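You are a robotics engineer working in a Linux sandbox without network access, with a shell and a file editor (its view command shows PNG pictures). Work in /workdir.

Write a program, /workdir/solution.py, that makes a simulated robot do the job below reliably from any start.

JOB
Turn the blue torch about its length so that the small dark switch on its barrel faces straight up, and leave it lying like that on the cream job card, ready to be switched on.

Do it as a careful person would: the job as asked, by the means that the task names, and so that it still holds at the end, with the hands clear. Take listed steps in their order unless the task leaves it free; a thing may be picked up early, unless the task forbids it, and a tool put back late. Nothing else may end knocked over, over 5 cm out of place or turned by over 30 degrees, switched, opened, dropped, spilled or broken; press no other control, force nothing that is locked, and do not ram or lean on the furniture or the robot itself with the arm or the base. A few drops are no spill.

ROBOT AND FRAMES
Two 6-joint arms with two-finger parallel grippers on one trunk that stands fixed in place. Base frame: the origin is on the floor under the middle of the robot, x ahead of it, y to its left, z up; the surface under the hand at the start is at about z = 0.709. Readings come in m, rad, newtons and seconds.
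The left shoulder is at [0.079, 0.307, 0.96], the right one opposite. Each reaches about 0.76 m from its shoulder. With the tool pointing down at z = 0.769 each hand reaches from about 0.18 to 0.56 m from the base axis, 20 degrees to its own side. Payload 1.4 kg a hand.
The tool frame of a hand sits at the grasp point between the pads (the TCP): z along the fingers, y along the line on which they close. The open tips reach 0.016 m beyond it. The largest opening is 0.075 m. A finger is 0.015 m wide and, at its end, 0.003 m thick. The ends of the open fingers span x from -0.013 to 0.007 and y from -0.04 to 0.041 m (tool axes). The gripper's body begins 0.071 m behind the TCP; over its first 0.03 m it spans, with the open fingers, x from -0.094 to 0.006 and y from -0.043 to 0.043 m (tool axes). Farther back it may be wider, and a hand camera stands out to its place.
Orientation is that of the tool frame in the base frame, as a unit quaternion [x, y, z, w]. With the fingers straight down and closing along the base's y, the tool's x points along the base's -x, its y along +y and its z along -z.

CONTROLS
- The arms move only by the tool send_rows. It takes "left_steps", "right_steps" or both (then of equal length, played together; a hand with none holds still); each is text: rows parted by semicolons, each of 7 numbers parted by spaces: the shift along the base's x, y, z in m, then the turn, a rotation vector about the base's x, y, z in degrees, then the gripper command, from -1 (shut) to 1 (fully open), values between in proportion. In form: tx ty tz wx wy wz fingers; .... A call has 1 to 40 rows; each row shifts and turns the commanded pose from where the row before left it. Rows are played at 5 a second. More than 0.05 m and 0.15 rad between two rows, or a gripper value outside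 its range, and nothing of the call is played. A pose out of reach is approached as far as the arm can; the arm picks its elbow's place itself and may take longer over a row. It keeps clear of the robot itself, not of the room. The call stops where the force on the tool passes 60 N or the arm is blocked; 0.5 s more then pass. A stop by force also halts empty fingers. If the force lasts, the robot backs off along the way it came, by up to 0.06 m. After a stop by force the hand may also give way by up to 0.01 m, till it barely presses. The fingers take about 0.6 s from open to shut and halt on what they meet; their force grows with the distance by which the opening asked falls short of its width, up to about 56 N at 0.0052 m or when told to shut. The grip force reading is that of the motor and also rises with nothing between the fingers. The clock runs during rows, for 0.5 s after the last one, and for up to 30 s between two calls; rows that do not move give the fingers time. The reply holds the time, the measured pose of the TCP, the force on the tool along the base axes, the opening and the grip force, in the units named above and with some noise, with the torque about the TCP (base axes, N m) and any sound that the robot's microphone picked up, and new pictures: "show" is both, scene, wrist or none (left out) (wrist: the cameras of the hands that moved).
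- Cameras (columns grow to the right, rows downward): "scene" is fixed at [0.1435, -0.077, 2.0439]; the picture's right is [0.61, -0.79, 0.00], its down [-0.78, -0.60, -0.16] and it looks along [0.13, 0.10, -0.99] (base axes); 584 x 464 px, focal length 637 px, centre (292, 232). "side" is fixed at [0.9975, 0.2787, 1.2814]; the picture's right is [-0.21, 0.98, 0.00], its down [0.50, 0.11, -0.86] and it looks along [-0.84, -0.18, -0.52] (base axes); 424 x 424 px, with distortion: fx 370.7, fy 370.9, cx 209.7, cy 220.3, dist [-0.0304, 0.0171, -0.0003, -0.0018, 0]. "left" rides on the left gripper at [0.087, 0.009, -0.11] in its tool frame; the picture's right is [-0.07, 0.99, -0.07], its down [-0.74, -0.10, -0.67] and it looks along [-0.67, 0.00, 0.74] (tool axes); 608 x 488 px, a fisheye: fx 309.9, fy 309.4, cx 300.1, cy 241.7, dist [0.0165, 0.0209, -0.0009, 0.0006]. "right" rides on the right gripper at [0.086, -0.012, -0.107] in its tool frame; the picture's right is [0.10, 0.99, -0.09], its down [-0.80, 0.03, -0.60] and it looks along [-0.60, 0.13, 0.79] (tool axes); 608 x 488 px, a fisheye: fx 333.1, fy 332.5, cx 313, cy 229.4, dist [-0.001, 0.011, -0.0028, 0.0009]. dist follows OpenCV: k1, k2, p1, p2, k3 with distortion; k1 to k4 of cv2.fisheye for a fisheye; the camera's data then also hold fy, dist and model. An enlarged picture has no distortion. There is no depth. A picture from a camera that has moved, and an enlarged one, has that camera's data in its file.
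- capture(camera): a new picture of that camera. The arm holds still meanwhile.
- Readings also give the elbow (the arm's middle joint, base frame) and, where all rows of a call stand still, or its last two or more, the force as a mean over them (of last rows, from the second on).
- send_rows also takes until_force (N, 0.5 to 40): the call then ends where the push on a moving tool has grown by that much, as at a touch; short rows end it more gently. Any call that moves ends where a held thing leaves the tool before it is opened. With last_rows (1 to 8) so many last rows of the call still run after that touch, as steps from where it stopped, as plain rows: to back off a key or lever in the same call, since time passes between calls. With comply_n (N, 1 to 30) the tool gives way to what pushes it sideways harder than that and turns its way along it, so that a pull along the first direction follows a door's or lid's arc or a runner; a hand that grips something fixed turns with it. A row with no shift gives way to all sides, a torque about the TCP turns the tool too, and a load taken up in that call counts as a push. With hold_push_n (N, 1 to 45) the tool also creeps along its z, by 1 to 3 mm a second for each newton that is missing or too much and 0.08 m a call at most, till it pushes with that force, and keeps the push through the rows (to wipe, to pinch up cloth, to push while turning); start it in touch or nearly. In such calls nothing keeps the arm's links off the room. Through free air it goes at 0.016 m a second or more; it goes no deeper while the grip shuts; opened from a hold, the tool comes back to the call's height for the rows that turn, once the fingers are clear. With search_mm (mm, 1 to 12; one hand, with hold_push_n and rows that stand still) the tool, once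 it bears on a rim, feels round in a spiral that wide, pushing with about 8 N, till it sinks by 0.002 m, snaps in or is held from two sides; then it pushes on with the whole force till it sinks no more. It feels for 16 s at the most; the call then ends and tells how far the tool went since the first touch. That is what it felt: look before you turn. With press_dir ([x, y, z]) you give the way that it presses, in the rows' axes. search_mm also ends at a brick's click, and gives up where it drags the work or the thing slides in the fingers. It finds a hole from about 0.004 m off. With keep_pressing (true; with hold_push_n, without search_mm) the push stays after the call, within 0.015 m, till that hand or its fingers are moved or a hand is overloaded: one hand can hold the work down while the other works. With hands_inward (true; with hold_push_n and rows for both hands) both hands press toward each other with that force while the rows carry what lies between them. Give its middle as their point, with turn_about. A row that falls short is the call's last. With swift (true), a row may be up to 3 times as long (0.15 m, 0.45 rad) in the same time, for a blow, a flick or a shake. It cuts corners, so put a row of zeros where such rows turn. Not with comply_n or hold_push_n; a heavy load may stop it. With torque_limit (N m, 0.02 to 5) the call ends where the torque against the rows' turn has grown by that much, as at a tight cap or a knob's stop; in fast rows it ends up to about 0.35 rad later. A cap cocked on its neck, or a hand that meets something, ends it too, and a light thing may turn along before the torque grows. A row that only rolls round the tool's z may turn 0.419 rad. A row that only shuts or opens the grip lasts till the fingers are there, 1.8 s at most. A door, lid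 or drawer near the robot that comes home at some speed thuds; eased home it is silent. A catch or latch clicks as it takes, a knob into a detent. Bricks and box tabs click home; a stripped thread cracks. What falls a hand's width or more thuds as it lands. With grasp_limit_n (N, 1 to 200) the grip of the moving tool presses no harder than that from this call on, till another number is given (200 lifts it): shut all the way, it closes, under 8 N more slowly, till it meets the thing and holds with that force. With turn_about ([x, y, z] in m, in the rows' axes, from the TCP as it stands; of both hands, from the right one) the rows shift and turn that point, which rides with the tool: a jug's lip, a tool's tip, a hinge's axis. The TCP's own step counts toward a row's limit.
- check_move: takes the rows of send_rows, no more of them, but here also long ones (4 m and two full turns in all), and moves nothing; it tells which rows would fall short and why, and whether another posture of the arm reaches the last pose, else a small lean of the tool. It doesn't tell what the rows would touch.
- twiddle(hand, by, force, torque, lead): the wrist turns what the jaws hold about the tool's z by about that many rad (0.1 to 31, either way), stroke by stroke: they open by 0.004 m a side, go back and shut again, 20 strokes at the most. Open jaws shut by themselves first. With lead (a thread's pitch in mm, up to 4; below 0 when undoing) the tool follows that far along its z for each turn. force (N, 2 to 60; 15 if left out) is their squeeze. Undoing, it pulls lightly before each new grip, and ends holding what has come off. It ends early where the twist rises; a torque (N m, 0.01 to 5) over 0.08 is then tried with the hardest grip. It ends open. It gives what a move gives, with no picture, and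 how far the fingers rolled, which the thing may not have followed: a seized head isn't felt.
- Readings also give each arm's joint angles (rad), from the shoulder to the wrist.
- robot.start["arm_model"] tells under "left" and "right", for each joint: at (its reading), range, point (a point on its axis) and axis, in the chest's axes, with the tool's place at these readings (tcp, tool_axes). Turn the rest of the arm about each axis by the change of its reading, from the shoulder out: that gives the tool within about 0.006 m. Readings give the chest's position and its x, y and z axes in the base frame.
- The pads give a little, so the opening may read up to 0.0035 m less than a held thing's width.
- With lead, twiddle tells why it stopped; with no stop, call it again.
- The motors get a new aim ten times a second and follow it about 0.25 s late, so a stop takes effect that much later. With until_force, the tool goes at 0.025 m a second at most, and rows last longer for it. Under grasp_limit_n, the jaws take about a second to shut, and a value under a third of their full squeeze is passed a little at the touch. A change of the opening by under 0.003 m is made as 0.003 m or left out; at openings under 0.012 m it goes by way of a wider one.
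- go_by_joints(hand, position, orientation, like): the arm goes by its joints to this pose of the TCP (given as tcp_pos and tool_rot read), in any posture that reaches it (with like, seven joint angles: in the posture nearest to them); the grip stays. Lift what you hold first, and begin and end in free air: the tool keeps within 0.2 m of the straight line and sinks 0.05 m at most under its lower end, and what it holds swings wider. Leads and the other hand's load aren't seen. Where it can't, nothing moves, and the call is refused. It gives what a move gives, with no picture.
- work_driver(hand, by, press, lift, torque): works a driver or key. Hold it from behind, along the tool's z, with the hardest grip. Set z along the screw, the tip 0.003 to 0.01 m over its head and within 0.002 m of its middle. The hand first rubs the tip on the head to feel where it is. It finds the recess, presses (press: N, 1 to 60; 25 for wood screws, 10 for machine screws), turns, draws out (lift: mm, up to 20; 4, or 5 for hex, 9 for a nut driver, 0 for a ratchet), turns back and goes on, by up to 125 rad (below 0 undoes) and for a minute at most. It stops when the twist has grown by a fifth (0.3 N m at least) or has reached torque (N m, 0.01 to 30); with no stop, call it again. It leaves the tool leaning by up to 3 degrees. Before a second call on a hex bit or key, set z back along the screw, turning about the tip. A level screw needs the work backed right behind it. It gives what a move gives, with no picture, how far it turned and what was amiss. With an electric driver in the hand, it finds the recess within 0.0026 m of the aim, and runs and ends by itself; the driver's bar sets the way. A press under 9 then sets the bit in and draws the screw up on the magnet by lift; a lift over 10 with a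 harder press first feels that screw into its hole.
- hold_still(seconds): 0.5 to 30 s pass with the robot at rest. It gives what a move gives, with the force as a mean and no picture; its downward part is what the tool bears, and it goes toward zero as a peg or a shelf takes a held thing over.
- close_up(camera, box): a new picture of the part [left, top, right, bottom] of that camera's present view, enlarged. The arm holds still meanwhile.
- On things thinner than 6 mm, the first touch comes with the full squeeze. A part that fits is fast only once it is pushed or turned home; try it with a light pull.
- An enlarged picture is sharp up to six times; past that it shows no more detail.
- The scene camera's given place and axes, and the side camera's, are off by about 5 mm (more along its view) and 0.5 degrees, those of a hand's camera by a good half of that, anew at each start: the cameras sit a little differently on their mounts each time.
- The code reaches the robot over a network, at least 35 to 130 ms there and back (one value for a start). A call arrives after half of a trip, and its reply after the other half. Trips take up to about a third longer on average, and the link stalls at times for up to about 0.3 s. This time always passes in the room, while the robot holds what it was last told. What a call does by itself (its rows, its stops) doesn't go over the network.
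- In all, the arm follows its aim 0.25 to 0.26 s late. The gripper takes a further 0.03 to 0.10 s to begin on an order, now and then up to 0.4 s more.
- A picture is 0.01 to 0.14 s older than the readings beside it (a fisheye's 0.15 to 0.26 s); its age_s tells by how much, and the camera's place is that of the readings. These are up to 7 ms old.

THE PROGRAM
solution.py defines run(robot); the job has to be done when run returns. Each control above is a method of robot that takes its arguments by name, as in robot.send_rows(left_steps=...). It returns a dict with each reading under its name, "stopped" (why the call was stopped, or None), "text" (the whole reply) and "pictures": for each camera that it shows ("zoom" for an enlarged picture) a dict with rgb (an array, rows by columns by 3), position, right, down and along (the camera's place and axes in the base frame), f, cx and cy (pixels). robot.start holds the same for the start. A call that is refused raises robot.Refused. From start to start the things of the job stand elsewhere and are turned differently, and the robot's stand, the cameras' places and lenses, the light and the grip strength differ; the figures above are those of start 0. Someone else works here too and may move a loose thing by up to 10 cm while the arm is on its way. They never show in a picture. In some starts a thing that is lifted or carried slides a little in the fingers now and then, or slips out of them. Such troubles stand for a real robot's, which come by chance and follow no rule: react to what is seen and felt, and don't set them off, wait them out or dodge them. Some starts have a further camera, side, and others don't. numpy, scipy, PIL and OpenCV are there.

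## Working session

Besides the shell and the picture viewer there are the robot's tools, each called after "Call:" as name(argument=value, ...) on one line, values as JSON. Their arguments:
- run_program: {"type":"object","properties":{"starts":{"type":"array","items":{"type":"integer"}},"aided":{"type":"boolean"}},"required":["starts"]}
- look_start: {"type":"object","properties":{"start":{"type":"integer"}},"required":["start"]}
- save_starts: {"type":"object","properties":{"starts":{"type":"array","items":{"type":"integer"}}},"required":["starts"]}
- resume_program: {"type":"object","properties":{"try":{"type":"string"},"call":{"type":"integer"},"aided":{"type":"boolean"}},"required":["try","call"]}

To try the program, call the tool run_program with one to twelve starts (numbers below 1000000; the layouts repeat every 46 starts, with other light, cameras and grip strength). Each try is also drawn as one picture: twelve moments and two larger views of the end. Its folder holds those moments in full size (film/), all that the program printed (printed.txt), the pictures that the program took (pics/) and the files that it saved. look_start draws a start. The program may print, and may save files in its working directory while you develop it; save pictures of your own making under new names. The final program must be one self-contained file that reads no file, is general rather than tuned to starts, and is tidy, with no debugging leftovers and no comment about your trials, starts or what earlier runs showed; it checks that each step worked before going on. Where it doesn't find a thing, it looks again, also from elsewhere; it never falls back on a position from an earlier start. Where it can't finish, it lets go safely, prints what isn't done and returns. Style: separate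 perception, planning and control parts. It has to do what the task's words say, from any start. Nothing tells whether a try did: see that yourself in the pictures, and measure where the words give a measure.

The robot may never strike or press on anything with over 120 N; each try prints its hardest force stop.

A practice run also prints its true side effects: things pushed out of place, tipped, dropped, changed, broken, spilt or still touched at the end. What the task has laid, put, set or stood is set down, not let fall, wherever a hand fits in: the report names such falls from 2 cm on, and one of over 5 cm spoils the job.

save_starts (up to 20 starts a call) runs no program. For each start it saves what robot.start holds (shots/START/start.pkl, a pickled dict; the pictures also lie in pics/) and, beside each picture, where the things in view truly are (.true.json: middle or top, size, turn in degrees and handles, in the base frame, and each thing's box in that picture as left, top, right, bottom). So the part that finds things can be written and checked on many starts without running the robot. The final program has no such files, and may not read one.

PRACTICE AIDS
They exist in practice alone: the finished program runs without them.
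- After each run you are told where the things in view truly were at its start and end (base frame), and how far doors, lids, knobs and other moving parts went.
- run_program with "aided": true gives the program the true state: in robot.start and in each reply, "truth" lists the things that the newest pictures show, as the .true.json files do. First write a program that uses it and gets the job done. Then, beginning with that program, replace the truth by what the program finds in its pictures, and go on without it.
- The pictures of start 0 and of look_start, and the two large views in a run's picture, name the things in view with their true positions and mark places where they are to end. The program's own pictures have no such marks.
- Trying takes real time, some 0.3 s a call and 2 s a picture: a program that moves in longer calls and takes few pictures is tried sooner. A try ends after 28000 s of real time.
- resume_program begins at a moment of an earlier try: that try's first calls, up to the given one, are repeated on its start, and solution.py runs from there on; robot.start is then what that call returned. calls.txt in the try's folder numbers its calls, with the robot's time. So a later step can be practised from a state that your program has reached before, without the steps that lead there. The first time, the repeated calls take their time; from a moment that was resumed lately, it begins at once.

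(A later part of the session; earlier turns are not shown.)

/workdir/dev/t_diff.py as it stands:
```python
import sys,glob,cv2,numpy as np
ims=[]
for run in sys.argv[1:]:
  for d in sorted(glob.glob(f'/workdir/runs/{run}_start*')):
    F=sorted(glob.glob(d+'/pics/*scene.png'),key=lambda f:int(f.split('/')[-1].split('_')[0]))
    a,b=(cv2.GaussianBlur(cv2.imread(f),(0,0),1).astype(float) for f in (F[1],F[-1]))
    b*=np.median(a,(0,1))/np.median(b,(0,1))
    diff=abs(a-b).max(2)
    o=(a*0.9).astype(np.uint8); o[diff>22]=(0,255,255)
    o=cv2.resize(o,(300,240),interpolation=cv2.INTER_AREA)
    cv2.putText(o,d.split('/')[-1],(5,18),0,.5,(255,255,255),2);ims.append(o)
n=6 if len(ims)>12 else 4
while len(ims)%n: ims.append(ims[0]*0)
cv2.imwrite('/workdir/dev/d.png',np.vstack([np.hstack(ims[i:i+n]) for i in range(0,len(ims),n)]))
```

```bash
cd /workdir && cat src/p2_planning.py
```

```text
# ======================================================================
# Planning
# ======================================================================

# The torch rests on one of ten flats, and the switch sits over the edge between two of them. With the switch
# straight up the torch stands on an edge, and it stays there only if it is chocked: its heel, the lowest point of
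# the head, stands on the bench hard by the card, and the head leans a little on the card's edge.
FLAT = 36 * DEG
BEST_REST = -FLAT / 2
HEEL = np.array([-0.26, 0, -0.132])
CHOCK_LEANS = np.array([-0.7, 3.1]) * DEG
CHOCK_TAIL_LIFT = 0.7 * DEG
CHOCK_CROSSINGS = np.array([20, 28, 36, 43]) * DEG
MOST_CHOCKS = 30
MOST_RESTS = 14
MOST_CARD_DRIFT = np.array([0.033, 20 * DEG])
MOST_LEAN = 27 * DEG
CARRY_HEIGHT = RIM_HEIGHT + 0.013
TURN_HEIGHT = 0.02

# Balls that cover the hand above its fingertips, in the tool frame: (x, y, z, radius). The first is the camera.
HAND_BALLS = np.array([
    (0.09, 0, -0.125, 0.02), (0.04, 0, -0.13, 0.012), (-0.044, 0, -0.165, 0.055), (-0.044, 0, -0.24, 0.045),
    (-0.085, 0.045, -0.07, 0.023), (-0.085, -0.045, -0.07, 0.023), (-0.01, 0.045, -0.07, 0.023),
    (-0.01, -0.045, -0.07, 0.023), (-0.04, 0, -0.04, 0.02)])
WRIST, WRIST_RADIUS = HAND_BALLS[2:3, :3], HAND_BALLS[2, 3]
WRIST_MOTOR_OFFSET = 0.07
SPINE = np.outer(np.array([0.08, 0.24, 0.5, 0.97]) - 0.5, X)
OPEN_TIPS = np.array([(0, 0.04, TIP_REACH), (0, -0.04, TIP_REACH)])


@dataclass(frozen=True)
class Part:
    """Where to hold the torch. Station and radius are in torch lengths; depths are of the fingertips past its axis."""
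    station: float
    radius: float
    depth: float
    least_depth: float


WAIST = Part(0.46, 0.092, 0.0105, 0.003)
TAIL = Part(SWITCH_SPAN[1] + 0.1, 0.092, 0.0105, 0.003)
HEAD = Part(0.17, 0.132, 0.009, -0.005)


@dataclass
class Placement:
    """pose is the torch's. A chock names the card's edge and the way, 1 or -1, that the torch rolls to lean on it."""
    pose: np.ndarray
    cost: float
    edge: int
    way: int


@dataclass
class Grasp:
    """pose is the hand's, in the torch's level frame; onward is the best placement that the grasp allows."""
    part: Part
    lean: float
    depth: float
    pose: np.ndarray
    cost: float
    onward: Placement


class History:
    """What has been tried so far, and how far that has pushed the card (x, y, yaw)."""

    def __init__(self):
        self.failed_grasps, self.chocks = Counter(), Counter()
        self.card_drift = np.zeros(3)
        self.rests_in_a_row = 0
        self.chock_leans = dict.fromkeys((1, -1), CHOCK_LEANS.mean())

    def note_topple(self, chock, roll):
        """Lean less after a chocked torch has toppled onto the card, and more after it has toppled away."""
        change = (-0.4 if roll * chock.way > 0 else 0.7) * DEG
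        for way, share in ((chock.way, 1), (-chock.way, 0.5)):
            self.chock_leans[way] = np.clip(self.chock_leans[way] + share * change, *CHOCK_LEANS)

    @property
    def laid_down(self):
        return self.rests_in_a_row + self.chocks.total() > 0

    @property
    def spent(self):
        """How much of the allowance for attempts and for pushing the card is used up."""
        drift = np.array([norm(self.card_drift[:2]), abs(self.card_drift[2])]) / MOST_CARD_DRIFT
        return max(self.chocks.total() / MOST_CHOCKS, self.rests_in_a_row / MOST_RESTS, *drift)


def hinge(shortfall):
    return np.maximum(shortfall, 0)


def roll_of(pose):
    return np.arctan2(pose[..., 2, 1], pose[..., 2, 2])


def nearest_rest(roll):
    return BEST_REST + np.round((roll - BEST_REST) / FLAT) * FLAT


def grid(*choices):
    return [column.ravel() for column in np.meshgrid(*choices, indexing="ij")]


def line(start, end, stride):
    """Poses at most stride metres and 3 * stride rad apart on the straight way to end, without start."""
    rotation = Rotation.from_matrix(end[:3, :3] @ start[:3, :3].T).as_rotvec()
    stretch = end[:3, 3] - start[:3, 3]
    share = np.linspace(0, 1, int(max(norm(stretch), norm(rotation) / 3) / stride) + 2)[1:]
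    poses = turn(unit(rotation), share * norm(rotation)) @ start
    poses[:, :3, 3] = start[:3, 3] + np.outer(share, stretch)
    return poses


def upward(pose):
    """The way up in the plane of a hand's fingers."""
    across = pose[..., :3, 1]
    return unit(Z - across * across[..., 2:])


def raised(pose, height):
    return shift(*np.moveaxis(upward(pose) * height, -1, 0)) @ pose


def hover(pose):
    """Where the hand's camera sees the whole torch that the hand holds at pose."""
    return raised(pose, 0.055) @ shift(z=-0.025)


class Planner:
    """Chooses poses for one arm. Poses are true ones; joint angles are as the arm reads them."""

    def __init__(self, arm, survey, history):
        self.arm, self.survey, self.history = arm, survey, history
        self.sign = SIDES[arm.side]
        self.obstacles, self.shunned_poses = None, []
        self.random = np.random.default_rng(0)

    def joints_for(self, pose):
        return self.arm.solve(pose) - self.survey.joint_offsets(self.arm.side)

    def pose_at(self, joints):
        return self.arm.pose(joints + self.survey.joint_offsets(self.arm.side))

    def slack(self, pose):
        joints = self.arm.solve(pose)
        return np.minimum(self.arm.slack(joints - self.survey.joint_offsets(self.arm.side)),
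                          self.arm.slack(joints) + 0.15)

    def room(self, pose):
        """Least distance of the hand from the bench and the robot itself."""
        centres = apply(pose, HAND_BALLS[:, :3])
        x, y, z = np.moveaxis(centres, -1, 0)
        base = self.arm.points[0]
        beam = np.maximum(x - base[0] - 0.095, z - self.arm.points[1, 2] + 0.095)
        shoulder = np.hypot(x - base[0], y - base[1]) - 0.07
        return (np.min([z - self.survey.bench, beam, shoulder, x - base[0]], axis=0) - HAND_BALLS[:, 3]).min(-1)

    def clearance(self, pose):
        """Least distance of the hand from what may stand on the bench."""
        return (self.obstacles.distance(apply(pose, HAND_BALLS[:, :3])) - HAND_BALLS[:, 3]).min(-1)

    def wrist_clearance(self, pose):
        """The same for the wrist and its motor, which sticks out on the side away from the shoulder."""
        wrist = apply(pose, WRIST)[..., 0, :]
        outward = unit(np.cross(pose[..., :3, 2], np.cross(Z, wrist - self.arm.points[0])))
        return self.obstacles.distance(np.array([wrist, wrist + WRIST_MOTOR_OFFSET * outward])).min(0) - WRIST_RADIUS

    def passable(self, way):
        """Whether the arm can follow these poses without swinging its wrist into anything."""
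        gaps = self.wrist_clearance(way)
        return self.slack(way).min() > -0.02 and gaps.min() > min(gaps[0], gaps[-1], 0.01) - 0.003

    def free_air(self, pose):
        """Least distance of hand and open fingers from anything, wherever on the bench the torch may lie."""
        tips = apply(pose, OPEN_TIPS)
        under_tips = np.minimum(self.obstacles.distance(tips), tips[..., 2] - self.survey.bench - 0.06)
        return np.min([self.room(pose), self.clearance(pose), self.wrist_clearance(pose), under_tips.min(-1)], axis=0)

    def effort(self, pose):
        """Cost of working at a pose and above it; infinite where the arm can't."""
        stops = np.array([pose, hover(pose)])
        slack = np.minimum(self.slack(stops).min(0), self.slack(shift(z=CARRY_HEIGHT) @ pose))
        room, (low_gap, high_gap) = self.room(stops).min(0), self.clearance(stops)
        cost = 6 * hinge(0.25 - slack) + 120 * hinge(0.015 - low_gap) + 100 * hinge(0.025 - room)
        cost += 800 * hinge(0.02 - np.minimum(high_gap, self.wrist_clearance(stops).min(0)))
        for shunned in self.shunned_poses:
            cost += 800 * hinge(0.035 - norm(apply(stops - shunned, WRIST)).min(0))[..., 0]
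        return np.where((slack > 0.015) & (room > 0.006), cost, np.inf)

    def route(self, start, end):
        """Joint waypoints on a short curve to end that keeps clear of things."""
        if self.obstacles is None:
            return [end]
        bulges = self.random.normal(size=(200, 6)) * np.outer(np.linspace(0, 1, 200), [0.1, 0.4, 0.4, 0.4, 0.1, 0])
        share = np.linspace(0, 1, 25)[:, None, None]
        joints = start + share * (end - start) + 4 * share * (1 - share) * bulges
        danger = 300 * hinge(0.045 - self.free_air(self.pose_at(joints))) + 100 * hinge(0.03 - self.arm.slack(joints))
        costs = (norm(np.diff(joints, axis=0)) * (1 + danger[1:] ** 2)).sum(0)
        return joints[1:, costs.argmin()]

    def reach(self, pose):
        return norm((pose[:3, 3] - self.arm.points[0])[:2])

    def _inward(self, pose):
        return unit((self.arm.points[0] - pose[:3, 3]) * [1, 1, 0])

    def way_down(self, pose):
        """The direction in which to aim the soft arm so that it presses straight down when it meets the bench."""
        return unit(np.clip(2.5 * self.reach(pose) - 0.5, 0, 0.9) * self._inward(pose) - Z)

    def way_up(self, pose):
        """Poses that take the fingers off the torch, drawn back toward the shoulder where the arm is too short."""
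        pulls = shift(*np.outer(self._inward(pose), np.arange(0, 0.04, 0.004)))
        options = pulls @ np.array([raised(pose, 0.03), hover(pose)])[:, None]
        return options[[0, 1], np.minimum(self.slack(options), 0).argmax(1)]

    def _about_base(self, radius, bearing, height, pitch, lean=0.0, spin=0.0):
        base = shift(*self.arm.points[0, :2]) @ turn(Z, bearing) @ shift(radius, 0, height)
        return base @ turn(Y, -pitch) @ turn(X, lean) @ turn(Z, spin) @ FINGERS_DOWN

    def lookouts(self):
        """High postures near the shoulder from which the hand's camera sweeps the bench; the first is for parking."""
        radius, bearing, rise, pitch = np.transpose([
            (0.21, 23, 0.04, 0), (0.3, -25, 0.1, 30), (0.25, -35, 0.06, 8), (0.26, -65, 0.08, 15)])
        height = self.arm.points[1, 2] + rise
        return self.arm.solve(self._about_base(radius, self.sign * bearing * DEG, height, pitch * DEG))

    def viewpoint(self, card, torch, earlier, least_height):
        """Joint angles, unlike the earlier ones, at which the hand's camera sees the card and if it can the torch."""
        toward = angle_about(Z, X, card.centre - self.arm.points[0])
        low = [0.2, toward - 0.6, self.survey.bench + least_height, -0.2, -0.55, -1.5]
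        high = [0.6, toward + 0.6, self.survey.bench + 0.32, 1.0, 0.55, 1.5]
        poses = self._about_base(*self.random.uniform(low, high, (20000, 6)).T)
        outward = self.sign * poses[:, 1, 3]
        safe = (self.slack(poses) > 0.12) & (self.free_air(poses) > 0.04) & (outward > -0.12) & (outward < 0.38)
        poses = np.concatenate([poses[safe], self.pose_at(self.lookouts())])
        joints = self.joints_for(poses)
        novelty = np.min([norm(joints - other) for other in earlier], axis=0)
        framing = 12 * np.minimum(self._view_margin(poses, card.landmarks()), least_height)
        framing += 0.5 * (self._view_margin(poses, torch.landmarks()) > 0.12)
        return joints[np.argmax(np.minimum(novelty, 1.5) + framing - 4 * norm(poses[:, :3, 3] - card.centre))]

    @staticmethod
    def _view_margin(poses, points):
        """Least angle by which points stay inside the hand camera's picture and clear of the gripper."""
        x, y, z = np.moveaxis(unit(apply(np.linalg.inv(poses), points) - HAND_BALLS[0, :3]), -1, 0)
        down, aside = np.arctan2(-x, z), abs(np.arcsin(y))
        past_gripper = np.maximum(0.6 - down, aside - 0.75 * down + 0.1)
        return np.min([down + 0.02, 0.8 - aside, past_gripper], axis=0).min(-1)

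    def lies_open(self, torch, card):
        """Whether no tray's wall can be in the fingers' way."""
        barrel = torch.axis_points([WAIST.station, TAIL.station])
        return card.margin(barrel).min() > 0 or self.obstacles.free_radius(barrel).min() > 0.04

    def grasps(self, torch, card):
        """Grasps from which the torch can be put down again, best first.

        Leaning by half a flat at taking and the other way at putting down rolls the torch on by one flat.
        Beside a wall only upright fingers fit round the barrel, and only leaning ones get at the head.
        """
        torch = replace(torch, roll=nearest_rest(torch.roll))
        if self.lies_open(torch, card):
            barrel_costs, head_costs = (0, 0.3), (14, 14)
        else:
            barrel_costs, head_costs = (0, 22), (26, 14)
        flip, pitch = grid([0, np.pi], np.arange(-10, 56, 4) * DEG)
        grasps = []
        for lean in (0, -FLAT / 2, FLAT / 2):
            switch_at_finger = abs(np.cos(torch.roll - lean)) < np.sin(42 * DEG)
            for part, part_costs in ((TAIL if switch_at_finger else WAIST, barrel_costs), (HEAD, head_costs)):
                depth = part.depth - 0.01 * abs(lean)
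                poses = (shift((part.station - 0.5) * torch.length) @ turn(X, lean) @ turn(Z, flip) @ turn(Y, -pitch)
                         @ FINGERS_DOWN @ shift(z=depth / np.cos(pitch) - TIP_REACH))
                costs = self.effort(torch.level_pose() @ poses) + flip / 2 + abs(pitch - 18 * DEG)
                costs += part_costs[lean != 0] + 5 * self.history.failed_grasps[part, lean]
                for pose, cost in zip(poses[np.isfinite(costs)], costs[np.isfinite(costs)]):
                    for onward in self.placements(turn(X, -torch.roll) @ pose, torch, card, 1):
                        grasps.append(Grasp(part, lean, depth, pose, cost + onward.cost, onward))
        return sorted(grasps, key=lambda grasp: grasp.cost)

    def placements(self, hold, torch, card, count):
        """So many of the best ways to put the torch down. hold is the hand's pose in the torch's frame."""
        upright = -angle_about(X, Z, -hold[:3, 2])
        options = [self._rests(upright, torch, card)]
        if abs(upright) < MOST_LEAN and self.history.laid_down and self.history.spent < 1:
            options.append(self._chocks(upright, torch, card))
        poses, costs, kinds = map(np.concatenate, zip(*options))
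        roll = roll_of(poses)
        next_grasp = poses @ turn(X, np.copysign(FLAT / 2, roll) - roll + upright) @ hold
        swing = abs(angle_about(Z, torch.pose()[:3, 0], poses[:, :3, 0]))
        costs += np.where(swing < 100 * DEG, 0.3 * swing, np.inf) + 25 * norm((poses[:, :3, 3] - card.centre)[:, :2])
        costs += self.effort(poses @ hold) + np.minimum(self.effort(next_grasp) / 2, 3)
        costs += 300 * hinge(0.025 - self.obstacles.free_radius(apply(poses, SPINE * torch.length))).sum(-1)
        return [Placement(poses[i], costs[i], *kinds[i]) for i in np.argsort(costs)[:count] if np.isfinite(costs[i])]

    def _rests(self, upright, torch, card):
        """Poses on a flat: on the card or, for the other arm to go on from, between the arms."""
        rests = nearest_rest(upright) + FLAT * np.array([-1, 0, 1])
        along, aside = grid(np.array([-0.22, -0.15, -0.09, -0.04, 0.05]) * torch.length, [0, -0.02, 0.02])
        roll, swing = grid(rests[abs(rests - upright) < MOST_LEAN], np.arange(-90, 91, 10) * DEG)
        heading = turn(Z, torch.yaw + swing)
        on_card = shift(*card.centre) @ heading @ shift(along, aside)[:, None]
        between_arms = shift(*grid([0.35, 0.5], [-0.08, -0.02]), card.centre[2])[:, None] @ heading
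        poses = (np.concatenate([on_card, between_arms]) @ shift(z=RESTING_HEIGHT * torch.length)
                 @ turn(Y, RESTING_PITCH) @ turn(X, roll))
        overhang = hinge(0.012 - card.margin(apply(poses, SPINE * torch.length)))
        wanted = BEST_REST if self.history.spent >= 1 else 0
        costs = 20 + np.minimum(overhang @ [10, 150, 900, 100], 40) + 12 * abs(wrap(roll - wanted)) / FLAT
        return poses.reshape(-1, 4, 4), costs.ravel(), np.zeros((costs.size, 2), int)

    def _chocks(self, upright, torch, card):
        """Poses with the switch up, the heel at an edge of the card and the barrel over the card."""
        edge, way, crossing, along = grid([-1, 1], [-1, 1], CHOCK_CROSSINGS, [-0.025, -0.012, 0, 0.012])
        heel, roll = HEEL * torch.length, [index * self.history.chock_leans[index] for index in way]
        across = -card.size[1] / 2 - heel[0] * np.sin(crossing)
        poses = (card.pose() @ turn(Z, edge * np.pi / 2) @ shift(across, way * along, RESTING_HEIGHT * torch.length)
                 @ turn(Z, way * (np.pi / 2 - crossing)) @ turn(Y, RESTING_PITCH)
                 @ turn(Y, -CHOCK_TAIL_LIFT, heel) @ turn(X, roll, heel))
        off_middle = abs(along + heel[0] * np.cos(crossing))
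        drift = self.history.card_drift
        drifted = np.column_stack([card.inward(edge)[:, :2] @ drift[:2], way * drift[2]]) / MOST_CARD_DRIFT
        costs = drifted @ [3, 2] + 0.3 * np.array([self.history.chocks[self.arm.side, index] for index in edge])
        costs += 100 * abs(across) + 100 * hinge(off_middle - 0.035) + 8 * (abs(upright) > FLAT / 3)
        return poses, np.where(off_middle < card.size[0] / 2 - 0.01, costs, np.inf), np.column_stack([edge, way])
```

```bash
cd /workdir && cat src/p3_control.py; cat dev/build.sh; cat dev/hooks*.py | head -120
```

```text
# ======================================================================
# Control
# ======================================================================

GRIP_FORCE = 40
JOINT_FRICTION = np.array([0.1, 0.65, 0.4, 0.2, 0.25, 0.15]) * DEG
JOINT_STIFFNESS = np.array([80, 80, 80, 10, 10, 10])
FRICTION_ONSET = 0.6 * DEG
TRIM_GAIN = 0.6
MOST_TRIM = 4 * DEG
MOST_MISS = 0.03
SHOULDER = np.eye(6)[1]
LIFT_OFF = 0.006
LOAD_WEIGHT = 2
CREEP_STEP = 0.004
DRAG_STEP = 0.0015
DRAG_FORCE = 3
TOUCH_FORCE = 5


class Setback(Exception):
    """A step did not work; the job looks again and retries."""


class Hand:
    """Moves one arm.

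    Its soft joints stop short of their aim. So each is aimed ahead in the way it is heading,
    and a trim takes up what the tool still misses its goal by.
    """

    def __init__(self, robot, planner):
        self.robot, self.planner = robot, planner
        self.arm, self.side = planner.arm, planner.arm.side
        self.opening, self.heading = FULL_OPENING, np.zeros(6)
        self.standoff = 0.0
        self._read(robot.start)
        self._aim_where_it_is()

    @property
    def pose(self):
        return self.planner.pose_at(self.joints)

    @property
    def miss(self):
        return (self.planner.pose_at(self.goal) - self.pose)[:3, 3]

    def _read(self, reply):
        rotation = Rotation.from_quat(reply[f"{self.side}_tool_rot"])
        self.joints = self.arm.solve(make_pose(reply[f"{self.side}_tcp_pos"], rotation))
        self.width = reply[f"{self.side}_grip_width"]
        self.support = reply[f"{self.side}_ft_force"][2]

    def _aim_where_it_is(self):
        self.goal, self.trim = self.joints, np.zeros(6)
        self.aim = self.arm.pose(self.joints + JOINT_FRICTION * self.heading)

    def _rows(self, aims):
        aims = np.array([self.aim, *aims])
        rotations = Rotation.from_matrix(aims[:, :3, :3])
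        turns = (rotations[1:] * rotations[:-1].inv()).as_rotvec(degrees=True)
        fingers = np.full(len(turns), 2 * self.opening / FULL_OPENING - 1)
        rows = np.column_stack([np.diff(aims[:, :3, 3], axis=0), turns, fingers])
        return {f"{self.side}_steps": "; ".join(" ".join(f"{value:.6f}" for value in row) for row in rows)}

    def _send(self, aims, **options):
        for first in range(0, len(aims), 40):
            batch = aims[first:first + 40]
            reply = self.robot.send_rows(**self._rows(batch), **options)
            self._read(reply)
            self.aim = self.arm.pose(self.joints) if reply["stopped"] else batch[-1]
            if bumped := "leant on" in reply["text"]:
                self.planner.shunned_poses.append(self.pose)
            if reply["stopped"] or bumped:
                self.goal, self.trim, self.heading = self.joints, np.zeros(6), np.zeros(6)
                raise Setback(f"the {self.side} arm stopped: {reply['stopped'] or 'it touched something'}")

    def _follow(self, waypoints, pace, trim):
        """Ease through joint waypoints at about pace rad a row while the trim changes to the given one."""
        waypoints = np.vstack([self.goal, waypoints])
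        distance = np.append(0, np.cumsum(abs(np.diff(waypoints, axis=0)).max(1) + 1e-6))
        aims = [self.aim]
        for share in np.sin(np.linspace(0, np.pi / 2, int(distance[-1] / pace) + 3)[1:]) ** 2:
            joints = np.array([np.interp(share * distance[-1], distance, angles) for angles in waypoints.T])
            self.heading = np.clip(self.heading + (joints - self.goal) / FRICTION_ONSET, -1, 1)
            self.goal = joints
            ahead = JOINT_FRICTION * self.heading + self.trim + share * (trim - self.trim)
            aims.extend(line(aims[-1], self.arm.pose(np.clip(joints + ahead, *self.arm.limits.T)), 0.045))
        self.trim = trim
        self._send([*aims[1:], aims[-1]])

    def _trim_for(self, force, point):
        """The trim with which a point, given in the tool frame, exerts a force."""
        return force @ self.arm.jacobian(self.goal, point) / JOINT_STIFFNESS

    def can_reach(self, poses):
        reply = self.robot.check_move(**self._rows(self.arm.pose(self.planner.joints_for(np.array(poses)))))
        return f"{self.side} hand would fall short" not in reply

    def travel(self, joints):
        """Go through free air; an arm that is held up backs out along the way it came."""
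        route = self.planner.route(self.goal, joints)
        self._follow(route, 0.085, np.zeros(6))
        if held_up := norm(self.miss) > MOST_MISS:
            self.planner.shunned_poses.append(self.planner.pose_at(joints))
            self._follow(route[len(route) // 2:][::-1], 0.085, np.zeros(6))
        self._aim_where_it_is()
        if held_up:
            raise Setback(f"the {self.side} arm did not get where it was sent")

    def glide(self, *poses):
        poses = np.array(poses)
        if self.planner.slack(poses).min() < min(self.planner.slack(self.pose), 0) - 0.05:
            raise Setback(f"the {self.side} arm can't follow its path")
        trim = self.trim + TRIM_GAIN * np.linalg.pinv(self.arm.jacobian(self.goal)) @ self.miss
        self._follow(self.planner.joints_for(poses), 0.04, np.clip(trim, -MOST_TRIM, MOST_TRIM))

    def settle(self, pose, tolerance):
        """Go to a pose till the miss along each of the tool's axes is within tolerance."""
        for _ in range(6):
            self.glide(pose)
            if (abs(self.miss @ pose[:3, :3]) < tolerance).all():
                return

    def creep(self, pose, direction):
        """Go to a pose along a direction in short steps; gives the distance left where something holds the hand up."""
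        def left():
            return (pose - self.pose)[:3, 3] @ direction

        def strain():
            return (self.aim - self.arm.pose(self.joints + JOINT_FRICTION * self.heading))[:3, 3] @ direction

        most_strain = 0.004 + 0.03 * self.planner.reach(pose) ** 2
        asked, strains = left(), [strain()]
        for _ in range(int(asked / CREEP_STEP) + 6):
            asked = max(asked - CREEP_STEP, 0)
            self.glide(shift(*(-asked * direction)) @ pose)
            held_up = left() - asked > 0.002 and strain() - np.median(strains) > most_strain
            if held_up or left() < 0.0015:
                break
            strains.append(strain())
        return left()

    def drag(self, start, end, point, far_enough=lambda: False):
        """Press a point of the load, given in the tool frame, on the bench and slide it along."""
        way = unit((end - start)[:3, 3])
        trim = self.trim + self._trim_for(DRAG_FORCE * (0.3 * way - Z), point)
        for pose in [start, *line(start, end, DRAG_STEP)]:
            self._follow([self.planner.joints_for(pose)], 0.04, trim)
            lag = apply(pose - self.pose, point[None])[0]
            if (end - pose)[:3, 3] @ way + lag @ way < 0 or far_enough():
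                break
            error = self.planner.joints_for(shift(z=-lag[2]) @ pose) - self.joints
            trim = np.clip(trim + TRIM_GAIN * error, -2 * MOST_TRIM, 2 * MOST_TRIM)

    def lift_off(self):
        """Take the load's weight, then rise by the shoulder alone: the quicker joints would drag the load."""
        height, step = self.pose[2, 3], LIFT_OFF / self.planner.reach(self.pose) * SHOULDER
        goal, trim = self.goal - step, self.trim + self._trim_for(LOAD_WEIGHT * Z, np.zeros(3))
        for steps in range(10):
            self._follow([goal], 0.04, trim - steps * step)
            if self.pose[2, 3] - height > 0.8 * LIFT_OFF:
                break

    def relax(self):
        """Stop pressing on whatever the hand touches."""
        self.goal, self.heading = self.joints, np.zeros(6)
        self._follow([self.goal], 0.04, np.zeros(6))

    def back_off(self, left):
        """If the fingertips bear on the bench so far short of their goal, lift them off and stay higher from now on."""
        if self.support > TOUCH_FORCE:
            self.standoff = min(self.standoff + left + 0.002, 0.004)
            self.relax()
            self.glide(raised(self.pose, 0.002))

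    def open_to(self, opening):
        self.opening = min(opening, FULL_OPENING)
        self._send([self.aim] * 2)

    def shut(self):
        self.opening = 0.0
        self._send([self.aim] * 4, grasp_limit_n=GRIP_FORCE)


#!/bin/bash
# build.sh [hooks]
cd /workdir && cat src/p[0-9]_*.py > dev/sol.py
if [ -n "$1" ]; then cat dev/sol.py dev/$1.py > solution.py; fi


# ---- practice logging (not part of the program)
import pickle as _pk, traceback as _tb, time as _time, sys as _sys
np.set_printoptions(precision=4, suppress=True, linewidth=200)
_run = run
_S = dict(truth={}, clock=0, views=[], moves=[], job=None, reply=None)
_OPT = dict(real=3000)
def _mm(v): return str(np.round(np.asarray(v) * 1e3, 1))
def _dg(v): return str(np.round(np.asarray(v) / DEG, 1))
def _note(r):
    for t in r.get('truth', []): _S['truth'][t['name']] = t
    _S['clock'] = r.get('clock', _S['clock'])
class _Robot:
    def __init__(s, robot):
        s.r = robot; s.start = dict(robot.start); s.Refused = robot.Refused; _note(s.start)
        if _OPT.get('noside'): s.start['pictures'] = {k: v for k, v in s.start['pictures'].items() if k != 'side'}
    def __getattr__(s, n):
        def f(**kw):
            if _time.time() - _S.setdefault('t0', _time.time()) > _OPT.get('real', 1500): raise KeyboardInterrupt('real time guard')
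            r = getattr(s.r, n)(**kw); _note(r)
            if n == 'send_rows': _S['reply'] = r
            ex = [l for l in r['text'].split('\n') if not l.startswith(('left_', 'right_', 'chest', 'clock')) and 'joints allow' not in l]
            if n != 'capture' and (r['stopped'] or ex) and ex != ['every row is in reach']: print('   !', n, r['stopped'], str(ex)[:220])
            return r
        return f
def _wrap(cls, name, after):
    old = getattr(cls, name)
    def new(s, *a, **k):
        out = old(s, *a, **k); after(s, out, *a, **k); return out
    setattr(cls, name, new)
DEBUG = []
_fit = fit_torch
def fit_torch(*a):
    o = _fit(*a); DEBUG.append(o); return o
_ta = Survey._try_adding
def _tadd(s, view, found, unmoved):
    m = s.misfit; o = _ta(s, view, found, unmoved); print("  add", view.camera, list(found), unmoved, o and round(s.misfit - m, 1)); return o
Survey._try_adding = _tadd
def _terr(t):
    T = _S['truth'].get('torch'); s = f"{np.round(t.centre, 3)} yaw {t.yaw / DEG:.1f} pitch {t.pitch / DEG:.1f} roll {t.roll / DEG:.1f}"
    if T: s += f" | err {_mm(t.centre - T['centre'])} {wrap(t.yaw - (T['yaw'] + 180) * DEG) / DEG:.1f} tilt {T['tilt']}"
    return s
def _v(s, out, camera, picture, joints=None):
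    s.n = len(_S['views']); j = _S['job']
    for d in _S['views']:
        if 'view' in d and not any(d['view'] is v for v, _ in j.survey.sightings): d['pose'] = d.pop('view').pose
    if s.n > _OPT.get('keep', 90): picture = None
    _S['views'].append(dict(camera=camera, picture=picture, joints=joints, truth=dict(_S['truth']), view=s, by=_sys._getframe(3).f_code.co_name,
                            torch=j.torch and vars(j.torch), card=j.card and vars(j.card), bench=j.survey.bench, width=j.hands[camera].width if camera in SIDES else 0))
_wrap(View, '__init__', _v)
_wrap(Job, '__init__', lambda s, o, r: _S.update(job=s))
_wrap(Job, 'note_torch', lambda s, o, t, v: print(f"[{_S['clock']:.0f}] v{v[-1].n if v else ''} {v[-1].camera if v else ''} torch", _terr(s.torch), '' if s.switch_seen else 'unseen', f'sc {DEBUG[-1][1]:.2f}' if DEBUG else ''))
def _c(s, o, v):
    T = _S['truth'].get('job card'); print(f"      v{v.n} {v.camera} card {o}", np.round(s.card.centre, 3), _dg(s.card.yaw), f"| err {_mm(s.card.centre - T['centre'])}" if T else '')
_wrap(Job, 'spot_card', _c)
def _a(s, o):
    T = _S['truth']; V = s.survey.values
    print('survey bench %.4f L %.4f' % (s.survey.bench, s.survey.length), s.card.size, *([f"| err card {_mm(s.card.centre - T['job card']['centre'])} size {_mm(s.card.size - T['job card']['size'][:2])} L {s.survey.length / T['torch']['size'][0]:.3f}"] if 'job card' in T else []))
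    for h in s.calibrated: print('  ', h, _dg(V[h]), _mm(V['mount', h][:3]), _dg(V['mount', h][3:]))
_wrap(Job, 'adopt_survey', _a)
_wrap(Job, 'choose_grasp', lambda s, g: print(f"grasp {s.hand.side} pitch {np.arcsin(g.pose[0, 2]) / DEG:.0f} lean {g.lean / DEG:.0f} flip {g.pose[0, 0] > 0} at {g.part.station:.2f} cost {g.cost:.1f} open {s.hand.planner.lies_open(s.torch, s.card)}"))
_wrap(Job, 'watch_load', lambda s, h, h0: print('      hold', _mm(h[:3, 3] - h0[:3, 3]), 'aside %.1f' % ((np.linalg.inv(h) @ [h[0, 3], 0, 0, 1])[1] * 1e3), 'turn', _dg(Rotation.from_matrix(h[:3, :3] @ h0[:3, :3].T).as_rotvec())))
def _f(s): return f"F {_S['reply'][s.side + '_ft_force']} w {s.width:.4f}"
_wrap(Hand, 'settle', lambda s, o, p, *a, **k: print('      settle', _mm(s.pose[:3, 3] - p[:3, 3]), _f(s)))
_wrap(Hand, 'creep', lambda s, o, p, *a, **k: print('      creep', _mm(s.pose[:3, 3] - p[:3, 3]), _f(s), _S['truth'].get('torch', {}).get('foot_top_z', '')))
_wrap(Hand, 'shut', lambda s, o: print('      shut %.3f L' % (s.width / _S['job'].torch.length), _f(s)))
_wrap(Job, 'choose_placement', lambda s, o, h, ht: print(f"  place edge {o[0].edge or None} way {o[0].way} cost {o[0].cost:.1f}", _terr(Torch.at(o[0].pose, s.torch.length)).split('|')[0]))
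_wrap(Hand, 'drag', lambda s, o, a, b, p, *k: print('      drag' if k else '      slide', _mm(apply(s.pose - b, p[None])[0]), _f(s), 'tilt', _S['truth'].get('torch', {}).get('tilt', '')))
_wrap(Hand, 'relax', lambda s, o: print('      relax', _f(s), 'tilt', _S['truth'].get('torch', {}).get('tilt', '')))
_tc = track_card
def track_card(v, c):
    o = _tc(v, c); f = _sys._getframe(1)
    if f.f_code.co_name == 'card_gives_way':
        l = f.f_locals; T = _S['truth'].get('job card'); h = apply(l['placement'].pose, l['heel'])
        print('      give at %.1f seen %s true %s' % ((l['hand'].pose - l['at_edge'])[:3, 3] @ l['inward'] * 1e3, o and '%.1f' % (-o.margin(h)[0] * 1e3), T and '%.1f' % ((T['centre'] - c.centre) @ l['inward'] * 1e3)))
    return o
_wrap(Job, 'unclasp', lambda s, o: print('      open tilt', _S['truth'].get('torch', {}).get('tilt', ''), 'jump', _mm((_S['moves'][-1]['pose'] - _S['moves'][-2]['pose'])[:3, 3] @ s.hand.pose[:3, :3])))
_send = Hand._send
def _logsend(s, aims, **k):
    m = dict(side=s.side, q0=s.joints, aim0=s.arm.solve(s.aim), aims=s.arm.solve(np.array(aims)), opening=s.opening, by=[_sys._getframe(i).f_code.co_name for i in (1, 2, 3)])
    try: _send(s, aims, **k)
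    finally: _S['moves'].append(dict(m, q1=s.joints, width=s.width, F=_S['reply'][s.side + '_ft_force'], clock=_S['clock'], pose=s.pose, torch=_S['truth'].get('torch'), card=_S['truth'].get('job card')))
Hand._send = _logsend
_pick0 = Job.pick
def _pick(s):
    if _OPT.get('fakecard') and not _S.get('faked'):
        _S['faked'] = True; g = np.random.default_rng(int(s.card.centre[0] * 1e6)); a = g.uniform(-1.7, 1.7); d = g.uniform(0.03, 0.1)
        s.card = replace(s.card, centre=s.card.centre + d * np.array([np.cos(a), np.sin(a), 0]), yaw=s.card.yaw + g.uniform(-.4, .4)); print('FAKE card', d, a)
    return _pick0(s)
Job.pick = _pick
def run(robot):
    t0 = _time.process_time()
    try: _run(_Robot(robot))
    except BaseException: _tb.print_exc(file=_sys.stdout)
    for v in _S['views']:
        if 'view' in v: v['pose'] = v.pop('view').pose
    j = _S['job']
    _pk.dump(dict(start=robot.start, views=_S['views'], moves=_S['moves'], values={k: v for k, v in j.survey.values.items() if not isinstance(k, View)}), open('log.pkl', 'wb'))
    print('clock', _S['clock'], 'cpu %.0f' % (_time.process_time() - t0), 'real %.0f' % (_time.time() - _S['t0']), 'views', len(_S['views']), 'moves', len(_S['moves']))
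    print(' ' * 2500)
MOST_ROUNDS = min(MOST_ROUNDS, _OPT.get('rounds', 99))


# ---- practice logging (not part of the program)
import pickle as _pk, traceback as _tb, time as _time, sys as _sys
np.set_printoptions(precision=4, suppress=True, linewidth=200)
_run = run
_S = dict(truth={}, clock=0, views=[], moves=[], job=None, reply=None)
_OPT = dict(real=3000)
def _mm(v): return str(np.round(np.asarray(v) * 1e3, 1))
def _dg(v): return str(np.round(np.asarray(v) / DEG, 1))
def _note(r):
    for t in r.get('truth', []): _S['truth'][t['name']] = t
    _S['clock'] = r.get('clock', _S['clock'])
class _Robot:
    def __init__(s, robot):
        s.r = robot; s.start = dict(robot.start); s.Refused = robot.Refused; _note(s.start)
        if _OPT.get('noside'): s.start['pictures'] = {k: v for k, v in s.start['pictures'].items() if k != 'side'}
    def __getattr__(s, n):
```

```bash
cd /workdir/dev && python - <<'E'
s=open('t_end41.py').read().split('\n')
s[2]="END={168054:([0.268,-0.147,0.741],0),352338:([0.419,-0.053,0.745],0),791140:([0.271,-0.048,0.796],0),741566:([0.288,-0.213,0.731],0),884929:([0.38,-0.076,0.725],0),64300:([0.464,0.002,0.703],0),423605:([0.424,-0.129,0.782],0),671951:([0.404,-0.072,0.788],0),617121:([0.38,-0.111,0.806],0),170156:([0.336,-0.154,0.794],0),796743:([0.61,-0.098,0.714],0),500836:([0.316,-0.097,0.734],0)}"
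open('t_end45.py','w').write('\n'.join(s).replace('041_','045_'))
E
./build.sh; python t_end45.py; cp d.png end45.png; python t_diff.py 045; cp d.png diff45.png
```

```text
168054 225_scene.png roll -2.0 L 0.164
352338 174_scene.png roll -3.6 L 0.153
791140 147_scene.png roll 2.5 L 0.164
741566 200_scene.png roll -2.2 L 0.153
884929 201_scene.png roll -1.2 L 0.154
64300 1313_scene.png roll -3.7 L 0.145
423605 157_scene.png roll 2.2 L 0.161
671951 138_scene.png roll -1.4 L 0.166
617121 286_scene.png roll 1.9 L 0.177
170156 269_scene.png roll 5.0 L 0.181
796743 156_scene.png roll -3.4 L 0.148
500836 149_scene.png roll 4.3 L 0.165
```

View /workdir/dev/end45.png

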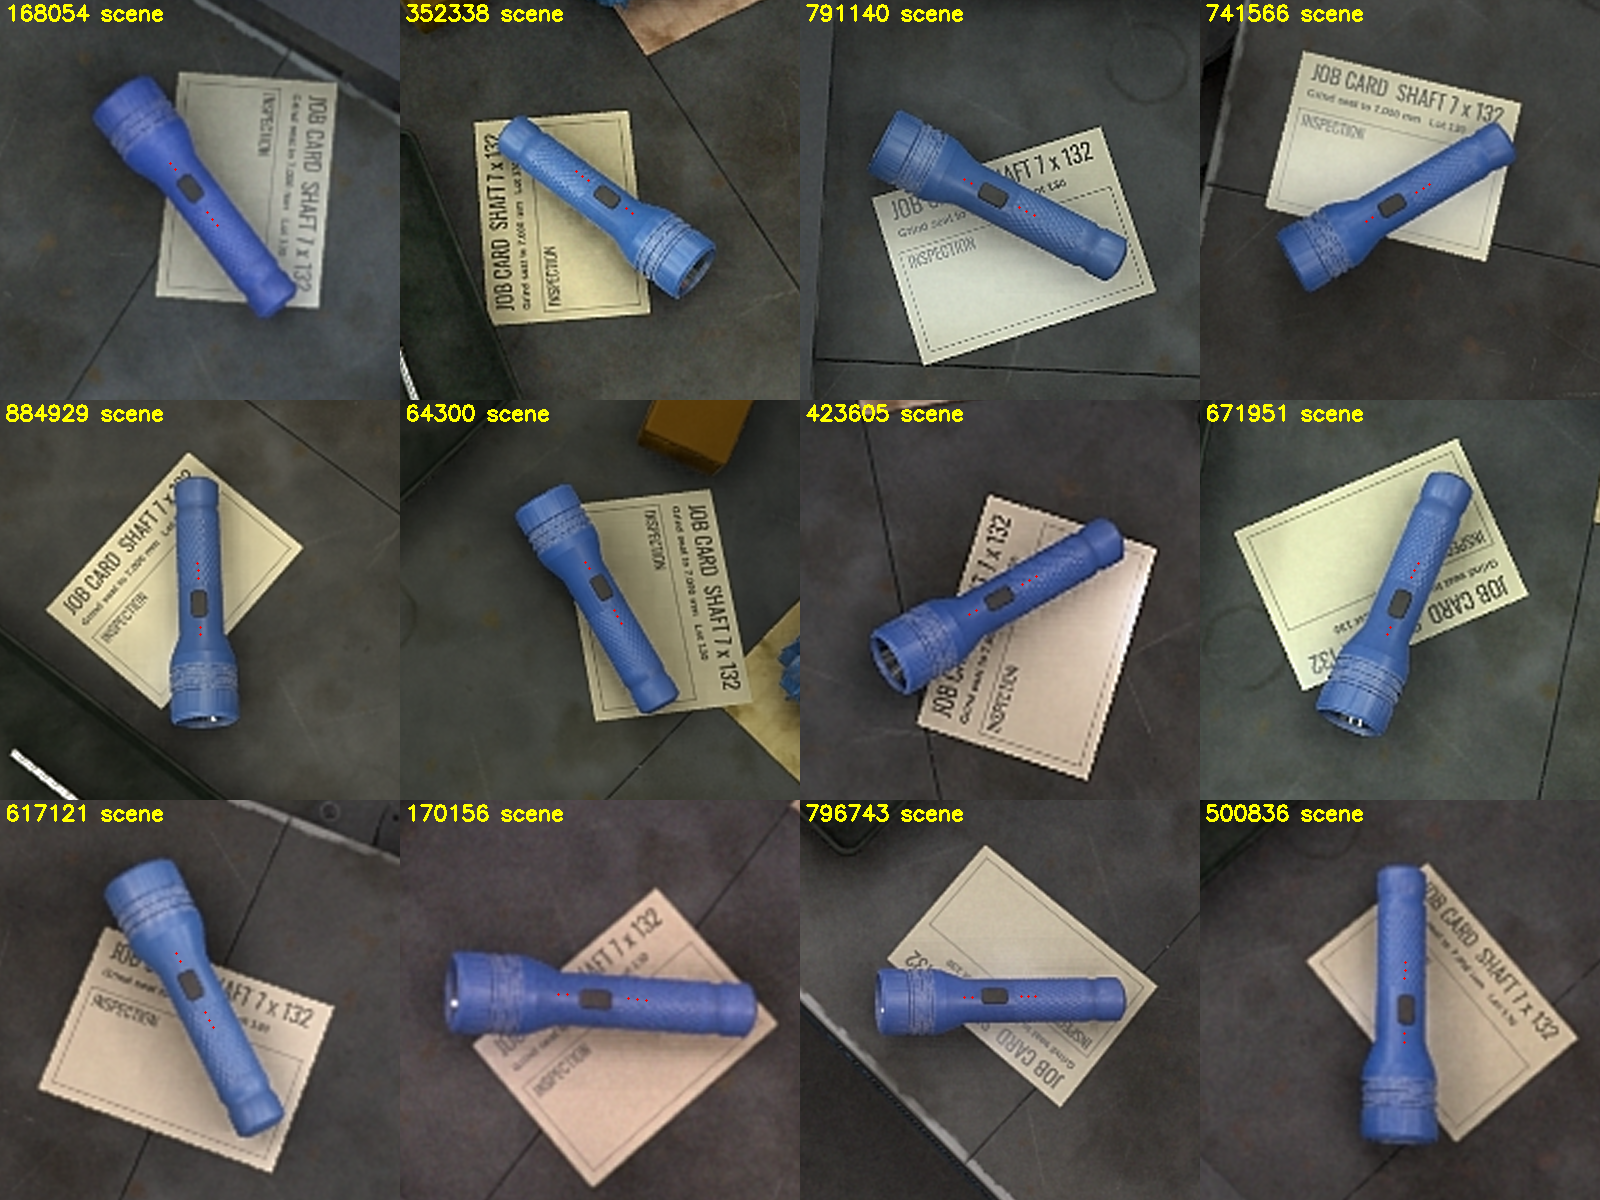

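View /workdir/dev/diff45.png

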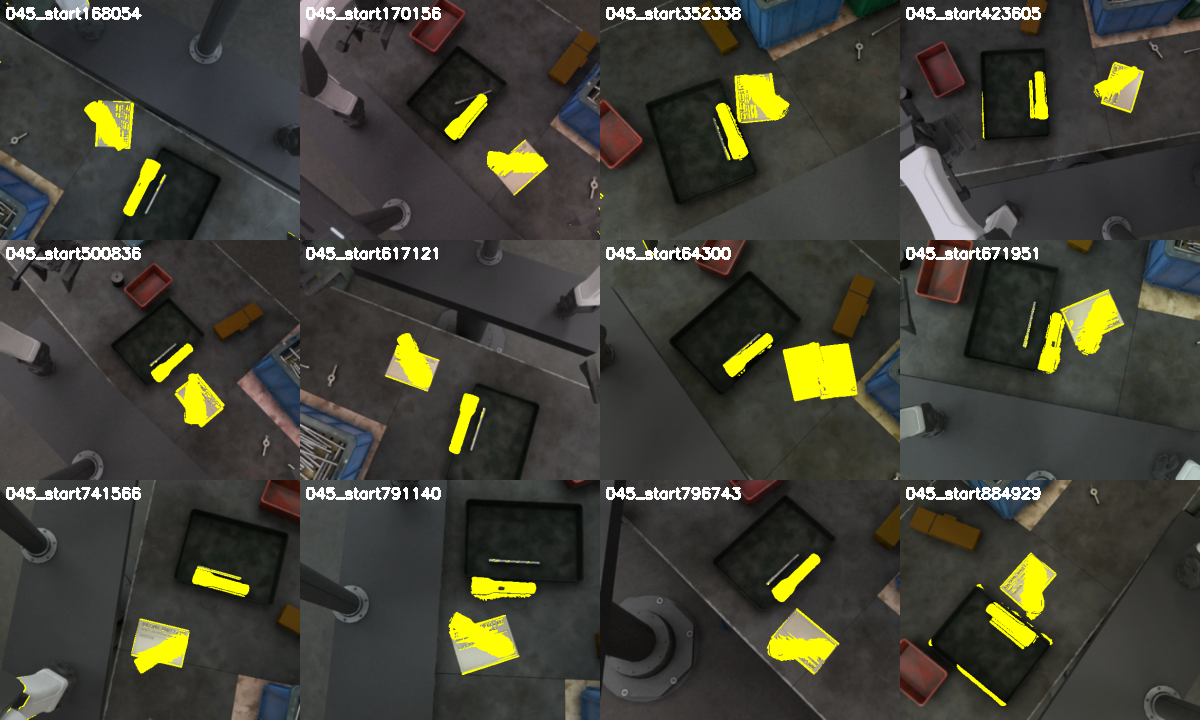

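```bash
cd /workdir && ls runs | sed 's/_start.*//' | sort | uniq -c | tail -14; cat dev/summ.py; cat dev/t_jump.py; cat dev/ed.py; grep -n "class Card" -A45 src/p1_perception.py
```

```text
      7 036
      7 037
     10 038
      1 039
      1 040
     12 041
      1 042
      4 044
     12 045
      1 046
      1 047
      1 048
      1 049
      1 050
import sys,re,glob
for run in sys.argv[1:]:
  for f in sorted(glob.glob(f'/workdir/runs/{run}_start*/printed.txt'),key=lambda f:int(re.search(r'start(\d+)',f)[1])):
    t=open(f).read();o=[];sg=0;kind='None';t0=None
    for l in t.split('\n'):
        if l.startswith('grasp'): g=l.split();last=f"{g[1][0]}{g[3]}{'' if g[5]=='0' else '/'+g[5]}{'H' if g[9]=='0.17' else ''}"
        elif 'place edge' in l: kind=l.split()[2];s=int(l.split()[4])
        elif 'relax' in l: m=re.search(r'tilt (\d+)',l);t0=m and int(m[1])
        elif 'open tilt' in l: sg=1
        elif l.startswith('[') and sg:
            sg=0;m=re.search(r'tilt (\d+)',l);seen=float(re.search(r'roll (\S+)',l)[1])
            o.append(f"{last}:rest{seen:.0f}" if kind=='None' else f"{last}:({s*(18-t0) if m else ''}>{s*(18-int(m[1])) if m else round(s*seen)})")
        elif l.startswith(('Trying','Setback')): o.append('<'+(l.split(' ',1)[1][:46] if 'left the tool' not in l else 'slip')+'>');sg=0
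        elif l.startswith('      hold') and not l.startswith('      hold [0. 0. 0.]'): o.append('~')
    fin=[l for l in t.split('\n') if l.startswith('[')][-1:];m=fin and re.search(r' (\w+) torch.*roll (\S+)(?:.*tilt (\d+))?',fin[0])
    print(re.search(r'start(\d+)',f)[1],*o,'=>',m and m.groups(),'DONE' if 'switch straight up.' in t else [l for l in t.split('\n') if 'Not done' in l or 'Error' in l])
import glob,pickle,sys,re
from sol import *
np.set_printoptions(precision=1,suppress=True,linewidth=220)
R=[]
for f in sorted(sum((glob.glob(f'/workdir/runs/{p}_*/log.pkl') for p in sys.argv[2:]),[])):
    try:L=pickle.load(open(f,'rb'))
    except Exception: continue
    if 'arm_model' not in L['start']: continue
    arms={s:Arm(L['start'],s) for s in SIDES};M=L['moves']
    for i,m in enumerate(M):
        if 'relax' in m['by'] and 'drag' in M[i-1]['by'] and 'chock' in M[i-1]['by']+['chock'*('creep' in M[max(k for k in range(i) if 'drag' not in M[k]['by'])]['by'])]:
            j=i-1
            while 'drag' in M[j]['by']: j-=1
            if i-j<3: continue
            a=arms[m['side']];p0=M[j]['pose'];out=unit((p0[:3,3]-a.points[0])*[1,1,0])
            way=unit((M[i-1]['pose']-p0)[:3,3]*[1,1,0]);B=np.array([way,np.cross(Z,way),Z])
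            path=np.array([B@(x['pose']-p0)[:3,3] for x in M[j:i]])*1e3
            aim=np.array([B@(a.pose(x['aims'][-1])-a.pose(x['q1']))[:3,3] for x in M[j:i]])*1e3
            F=np.array([B@x['F'] for x in M[j:i]]);k=min(i+4,len(M)-1)
            cm=B@np.subtract(M[k]['card']['centre'],M[j]['card']['centre'])*1e3 if M[j].get('card') else np.full(3,np.nan)
            R.append(dict(run=f.split('/')[3],t=m['clock'],reach=norm((p0[:3,3]-a.points[0])[:2]),path=path,aim=aim,F=F,cm=cm,out=way@out,jump=np.diff(path[:,0])[-1],zout=p0[:3,2]@out))
print(len(R));o=np.array([r['out'] for r in R]);J=np.array([r['jump'] for r in R]);C=np.array([r['cm'][0] for r in R]);T=np.array([r['path'][-1,0] for r in R])
for lo,hi in ((-1.1,-.7),(-.7,-.2),(-.2,.3),(.3,.7),(.7,.9),(.9,1.1)):
    k=(o>lo)&(o<=hi)
    if k.any():print(lo,hi,k.sum(),'last step',np.percentile(J[k],[50,90,100]),'total',np.percentile(T[k],[50,90,100]),'card',np.nanpercentile(C[k],[50,90,100]))
for r in sorted(R,key=lambda r:-r['jump'])[:int(sys.argv[1])]:
    print(r['run'],r['t'],'reach %.2f out %.2f zout %.2f'%(r['reach'],r['out'],r['zout']),'card',r['cm'])
    for n in ('path','aim','F'): print(' ',n,r[n][:,0],' z',r[n][:,2])
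def edit(p,*pairs):
    import glob
    p,=glob.glob('/workdir/'+p);s=open(p).read()
    for a,b in zip(pairs[::2],pairs[1::2]):
        assert s.count(a)==1,(p,a,s.count(a));s=s.replace(a,b)
    open(p,'w').write(s)
51:class Card:
52-    """Its x runs along the long side; it lies on the bench, so it also gives the bench's height."""
53-    centre: np.ndarray
54-    yaw: float
55-    size: np.ndarray
56-
57-    @classmethod
58-    def between(cls, corners):
59-        """From four corners in the order of landmarks()."""
60-        along = (corners[0] + corners[3] - corners[1] - corners[2]) / 2
61-        across = (corners[0] + corners[1] - corners[2] - corners[3]) / 2
62-        return cls(corners.mean(0), np.arctan2(along[1], along[0]), norm(np.array([along, across])))
63-
64-    def pose(self):
65-        return shift(*self.centre) @ turn(Z, self.yaw)
66-
67-    def landmarks(self):
68-        signs = np.array([(1, 1, 0), (-1, 1, 0), (-1, -1, 0), (1, -1, 0)])
69-        return apply(self.pose(), signs * np.append(self.size, 0) / 2)
70-
71-    def inward(self, edge):
72-        """The direction onto the card across one of its long edges, which are called 1 and -1."""
73-        return np.multiply.outer(edge, self.pose()[:3, 1])
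74-
75-    def margin(self, points):
76-        """How far points lie inside the card's edge, seen from above."""
77-        local = (points - self.centre) @ self.pose()[:3, :2]
78-        return (self.size / 2 - abs(local)).min(-1)
79-
80-
81-class View:
82-    """One picture with its lens model and its colours measured against the grey of the room."""
83-
84-    def __init__(self, camera, picture, joints=None):
85-        self.camera, self.joints = camera, joints
86-        axes = np.column_stack([picture["right"], picture["down"], picture["along"]])
87-        self.read_pose = self.pose = make_pose(picture["position"], Rotation.from_matrix(axes))
88-        self.focal = np.array([picture["f"], picture.get("fy", picture["f"])])
89-        self.middle = np.array([picture["cx"], picture["cy"]]) - 0.5
90-        self.fisheye = picture.get("model") == "fisheye"
91-        self.distortion = np.array(picture.get("dist", np.zeros(5)), float)
92-
93-        image = cv2.GaussianBlur(picture["rgb"].astype(np.float32), (0, 0), 0.7)
94-        self.extent = np.array(image.shape[1::-1])
95-        samples = image[::3, ::3].reshape(-1, 3) + 1
96-        grey = np.median(samples, 0)
```

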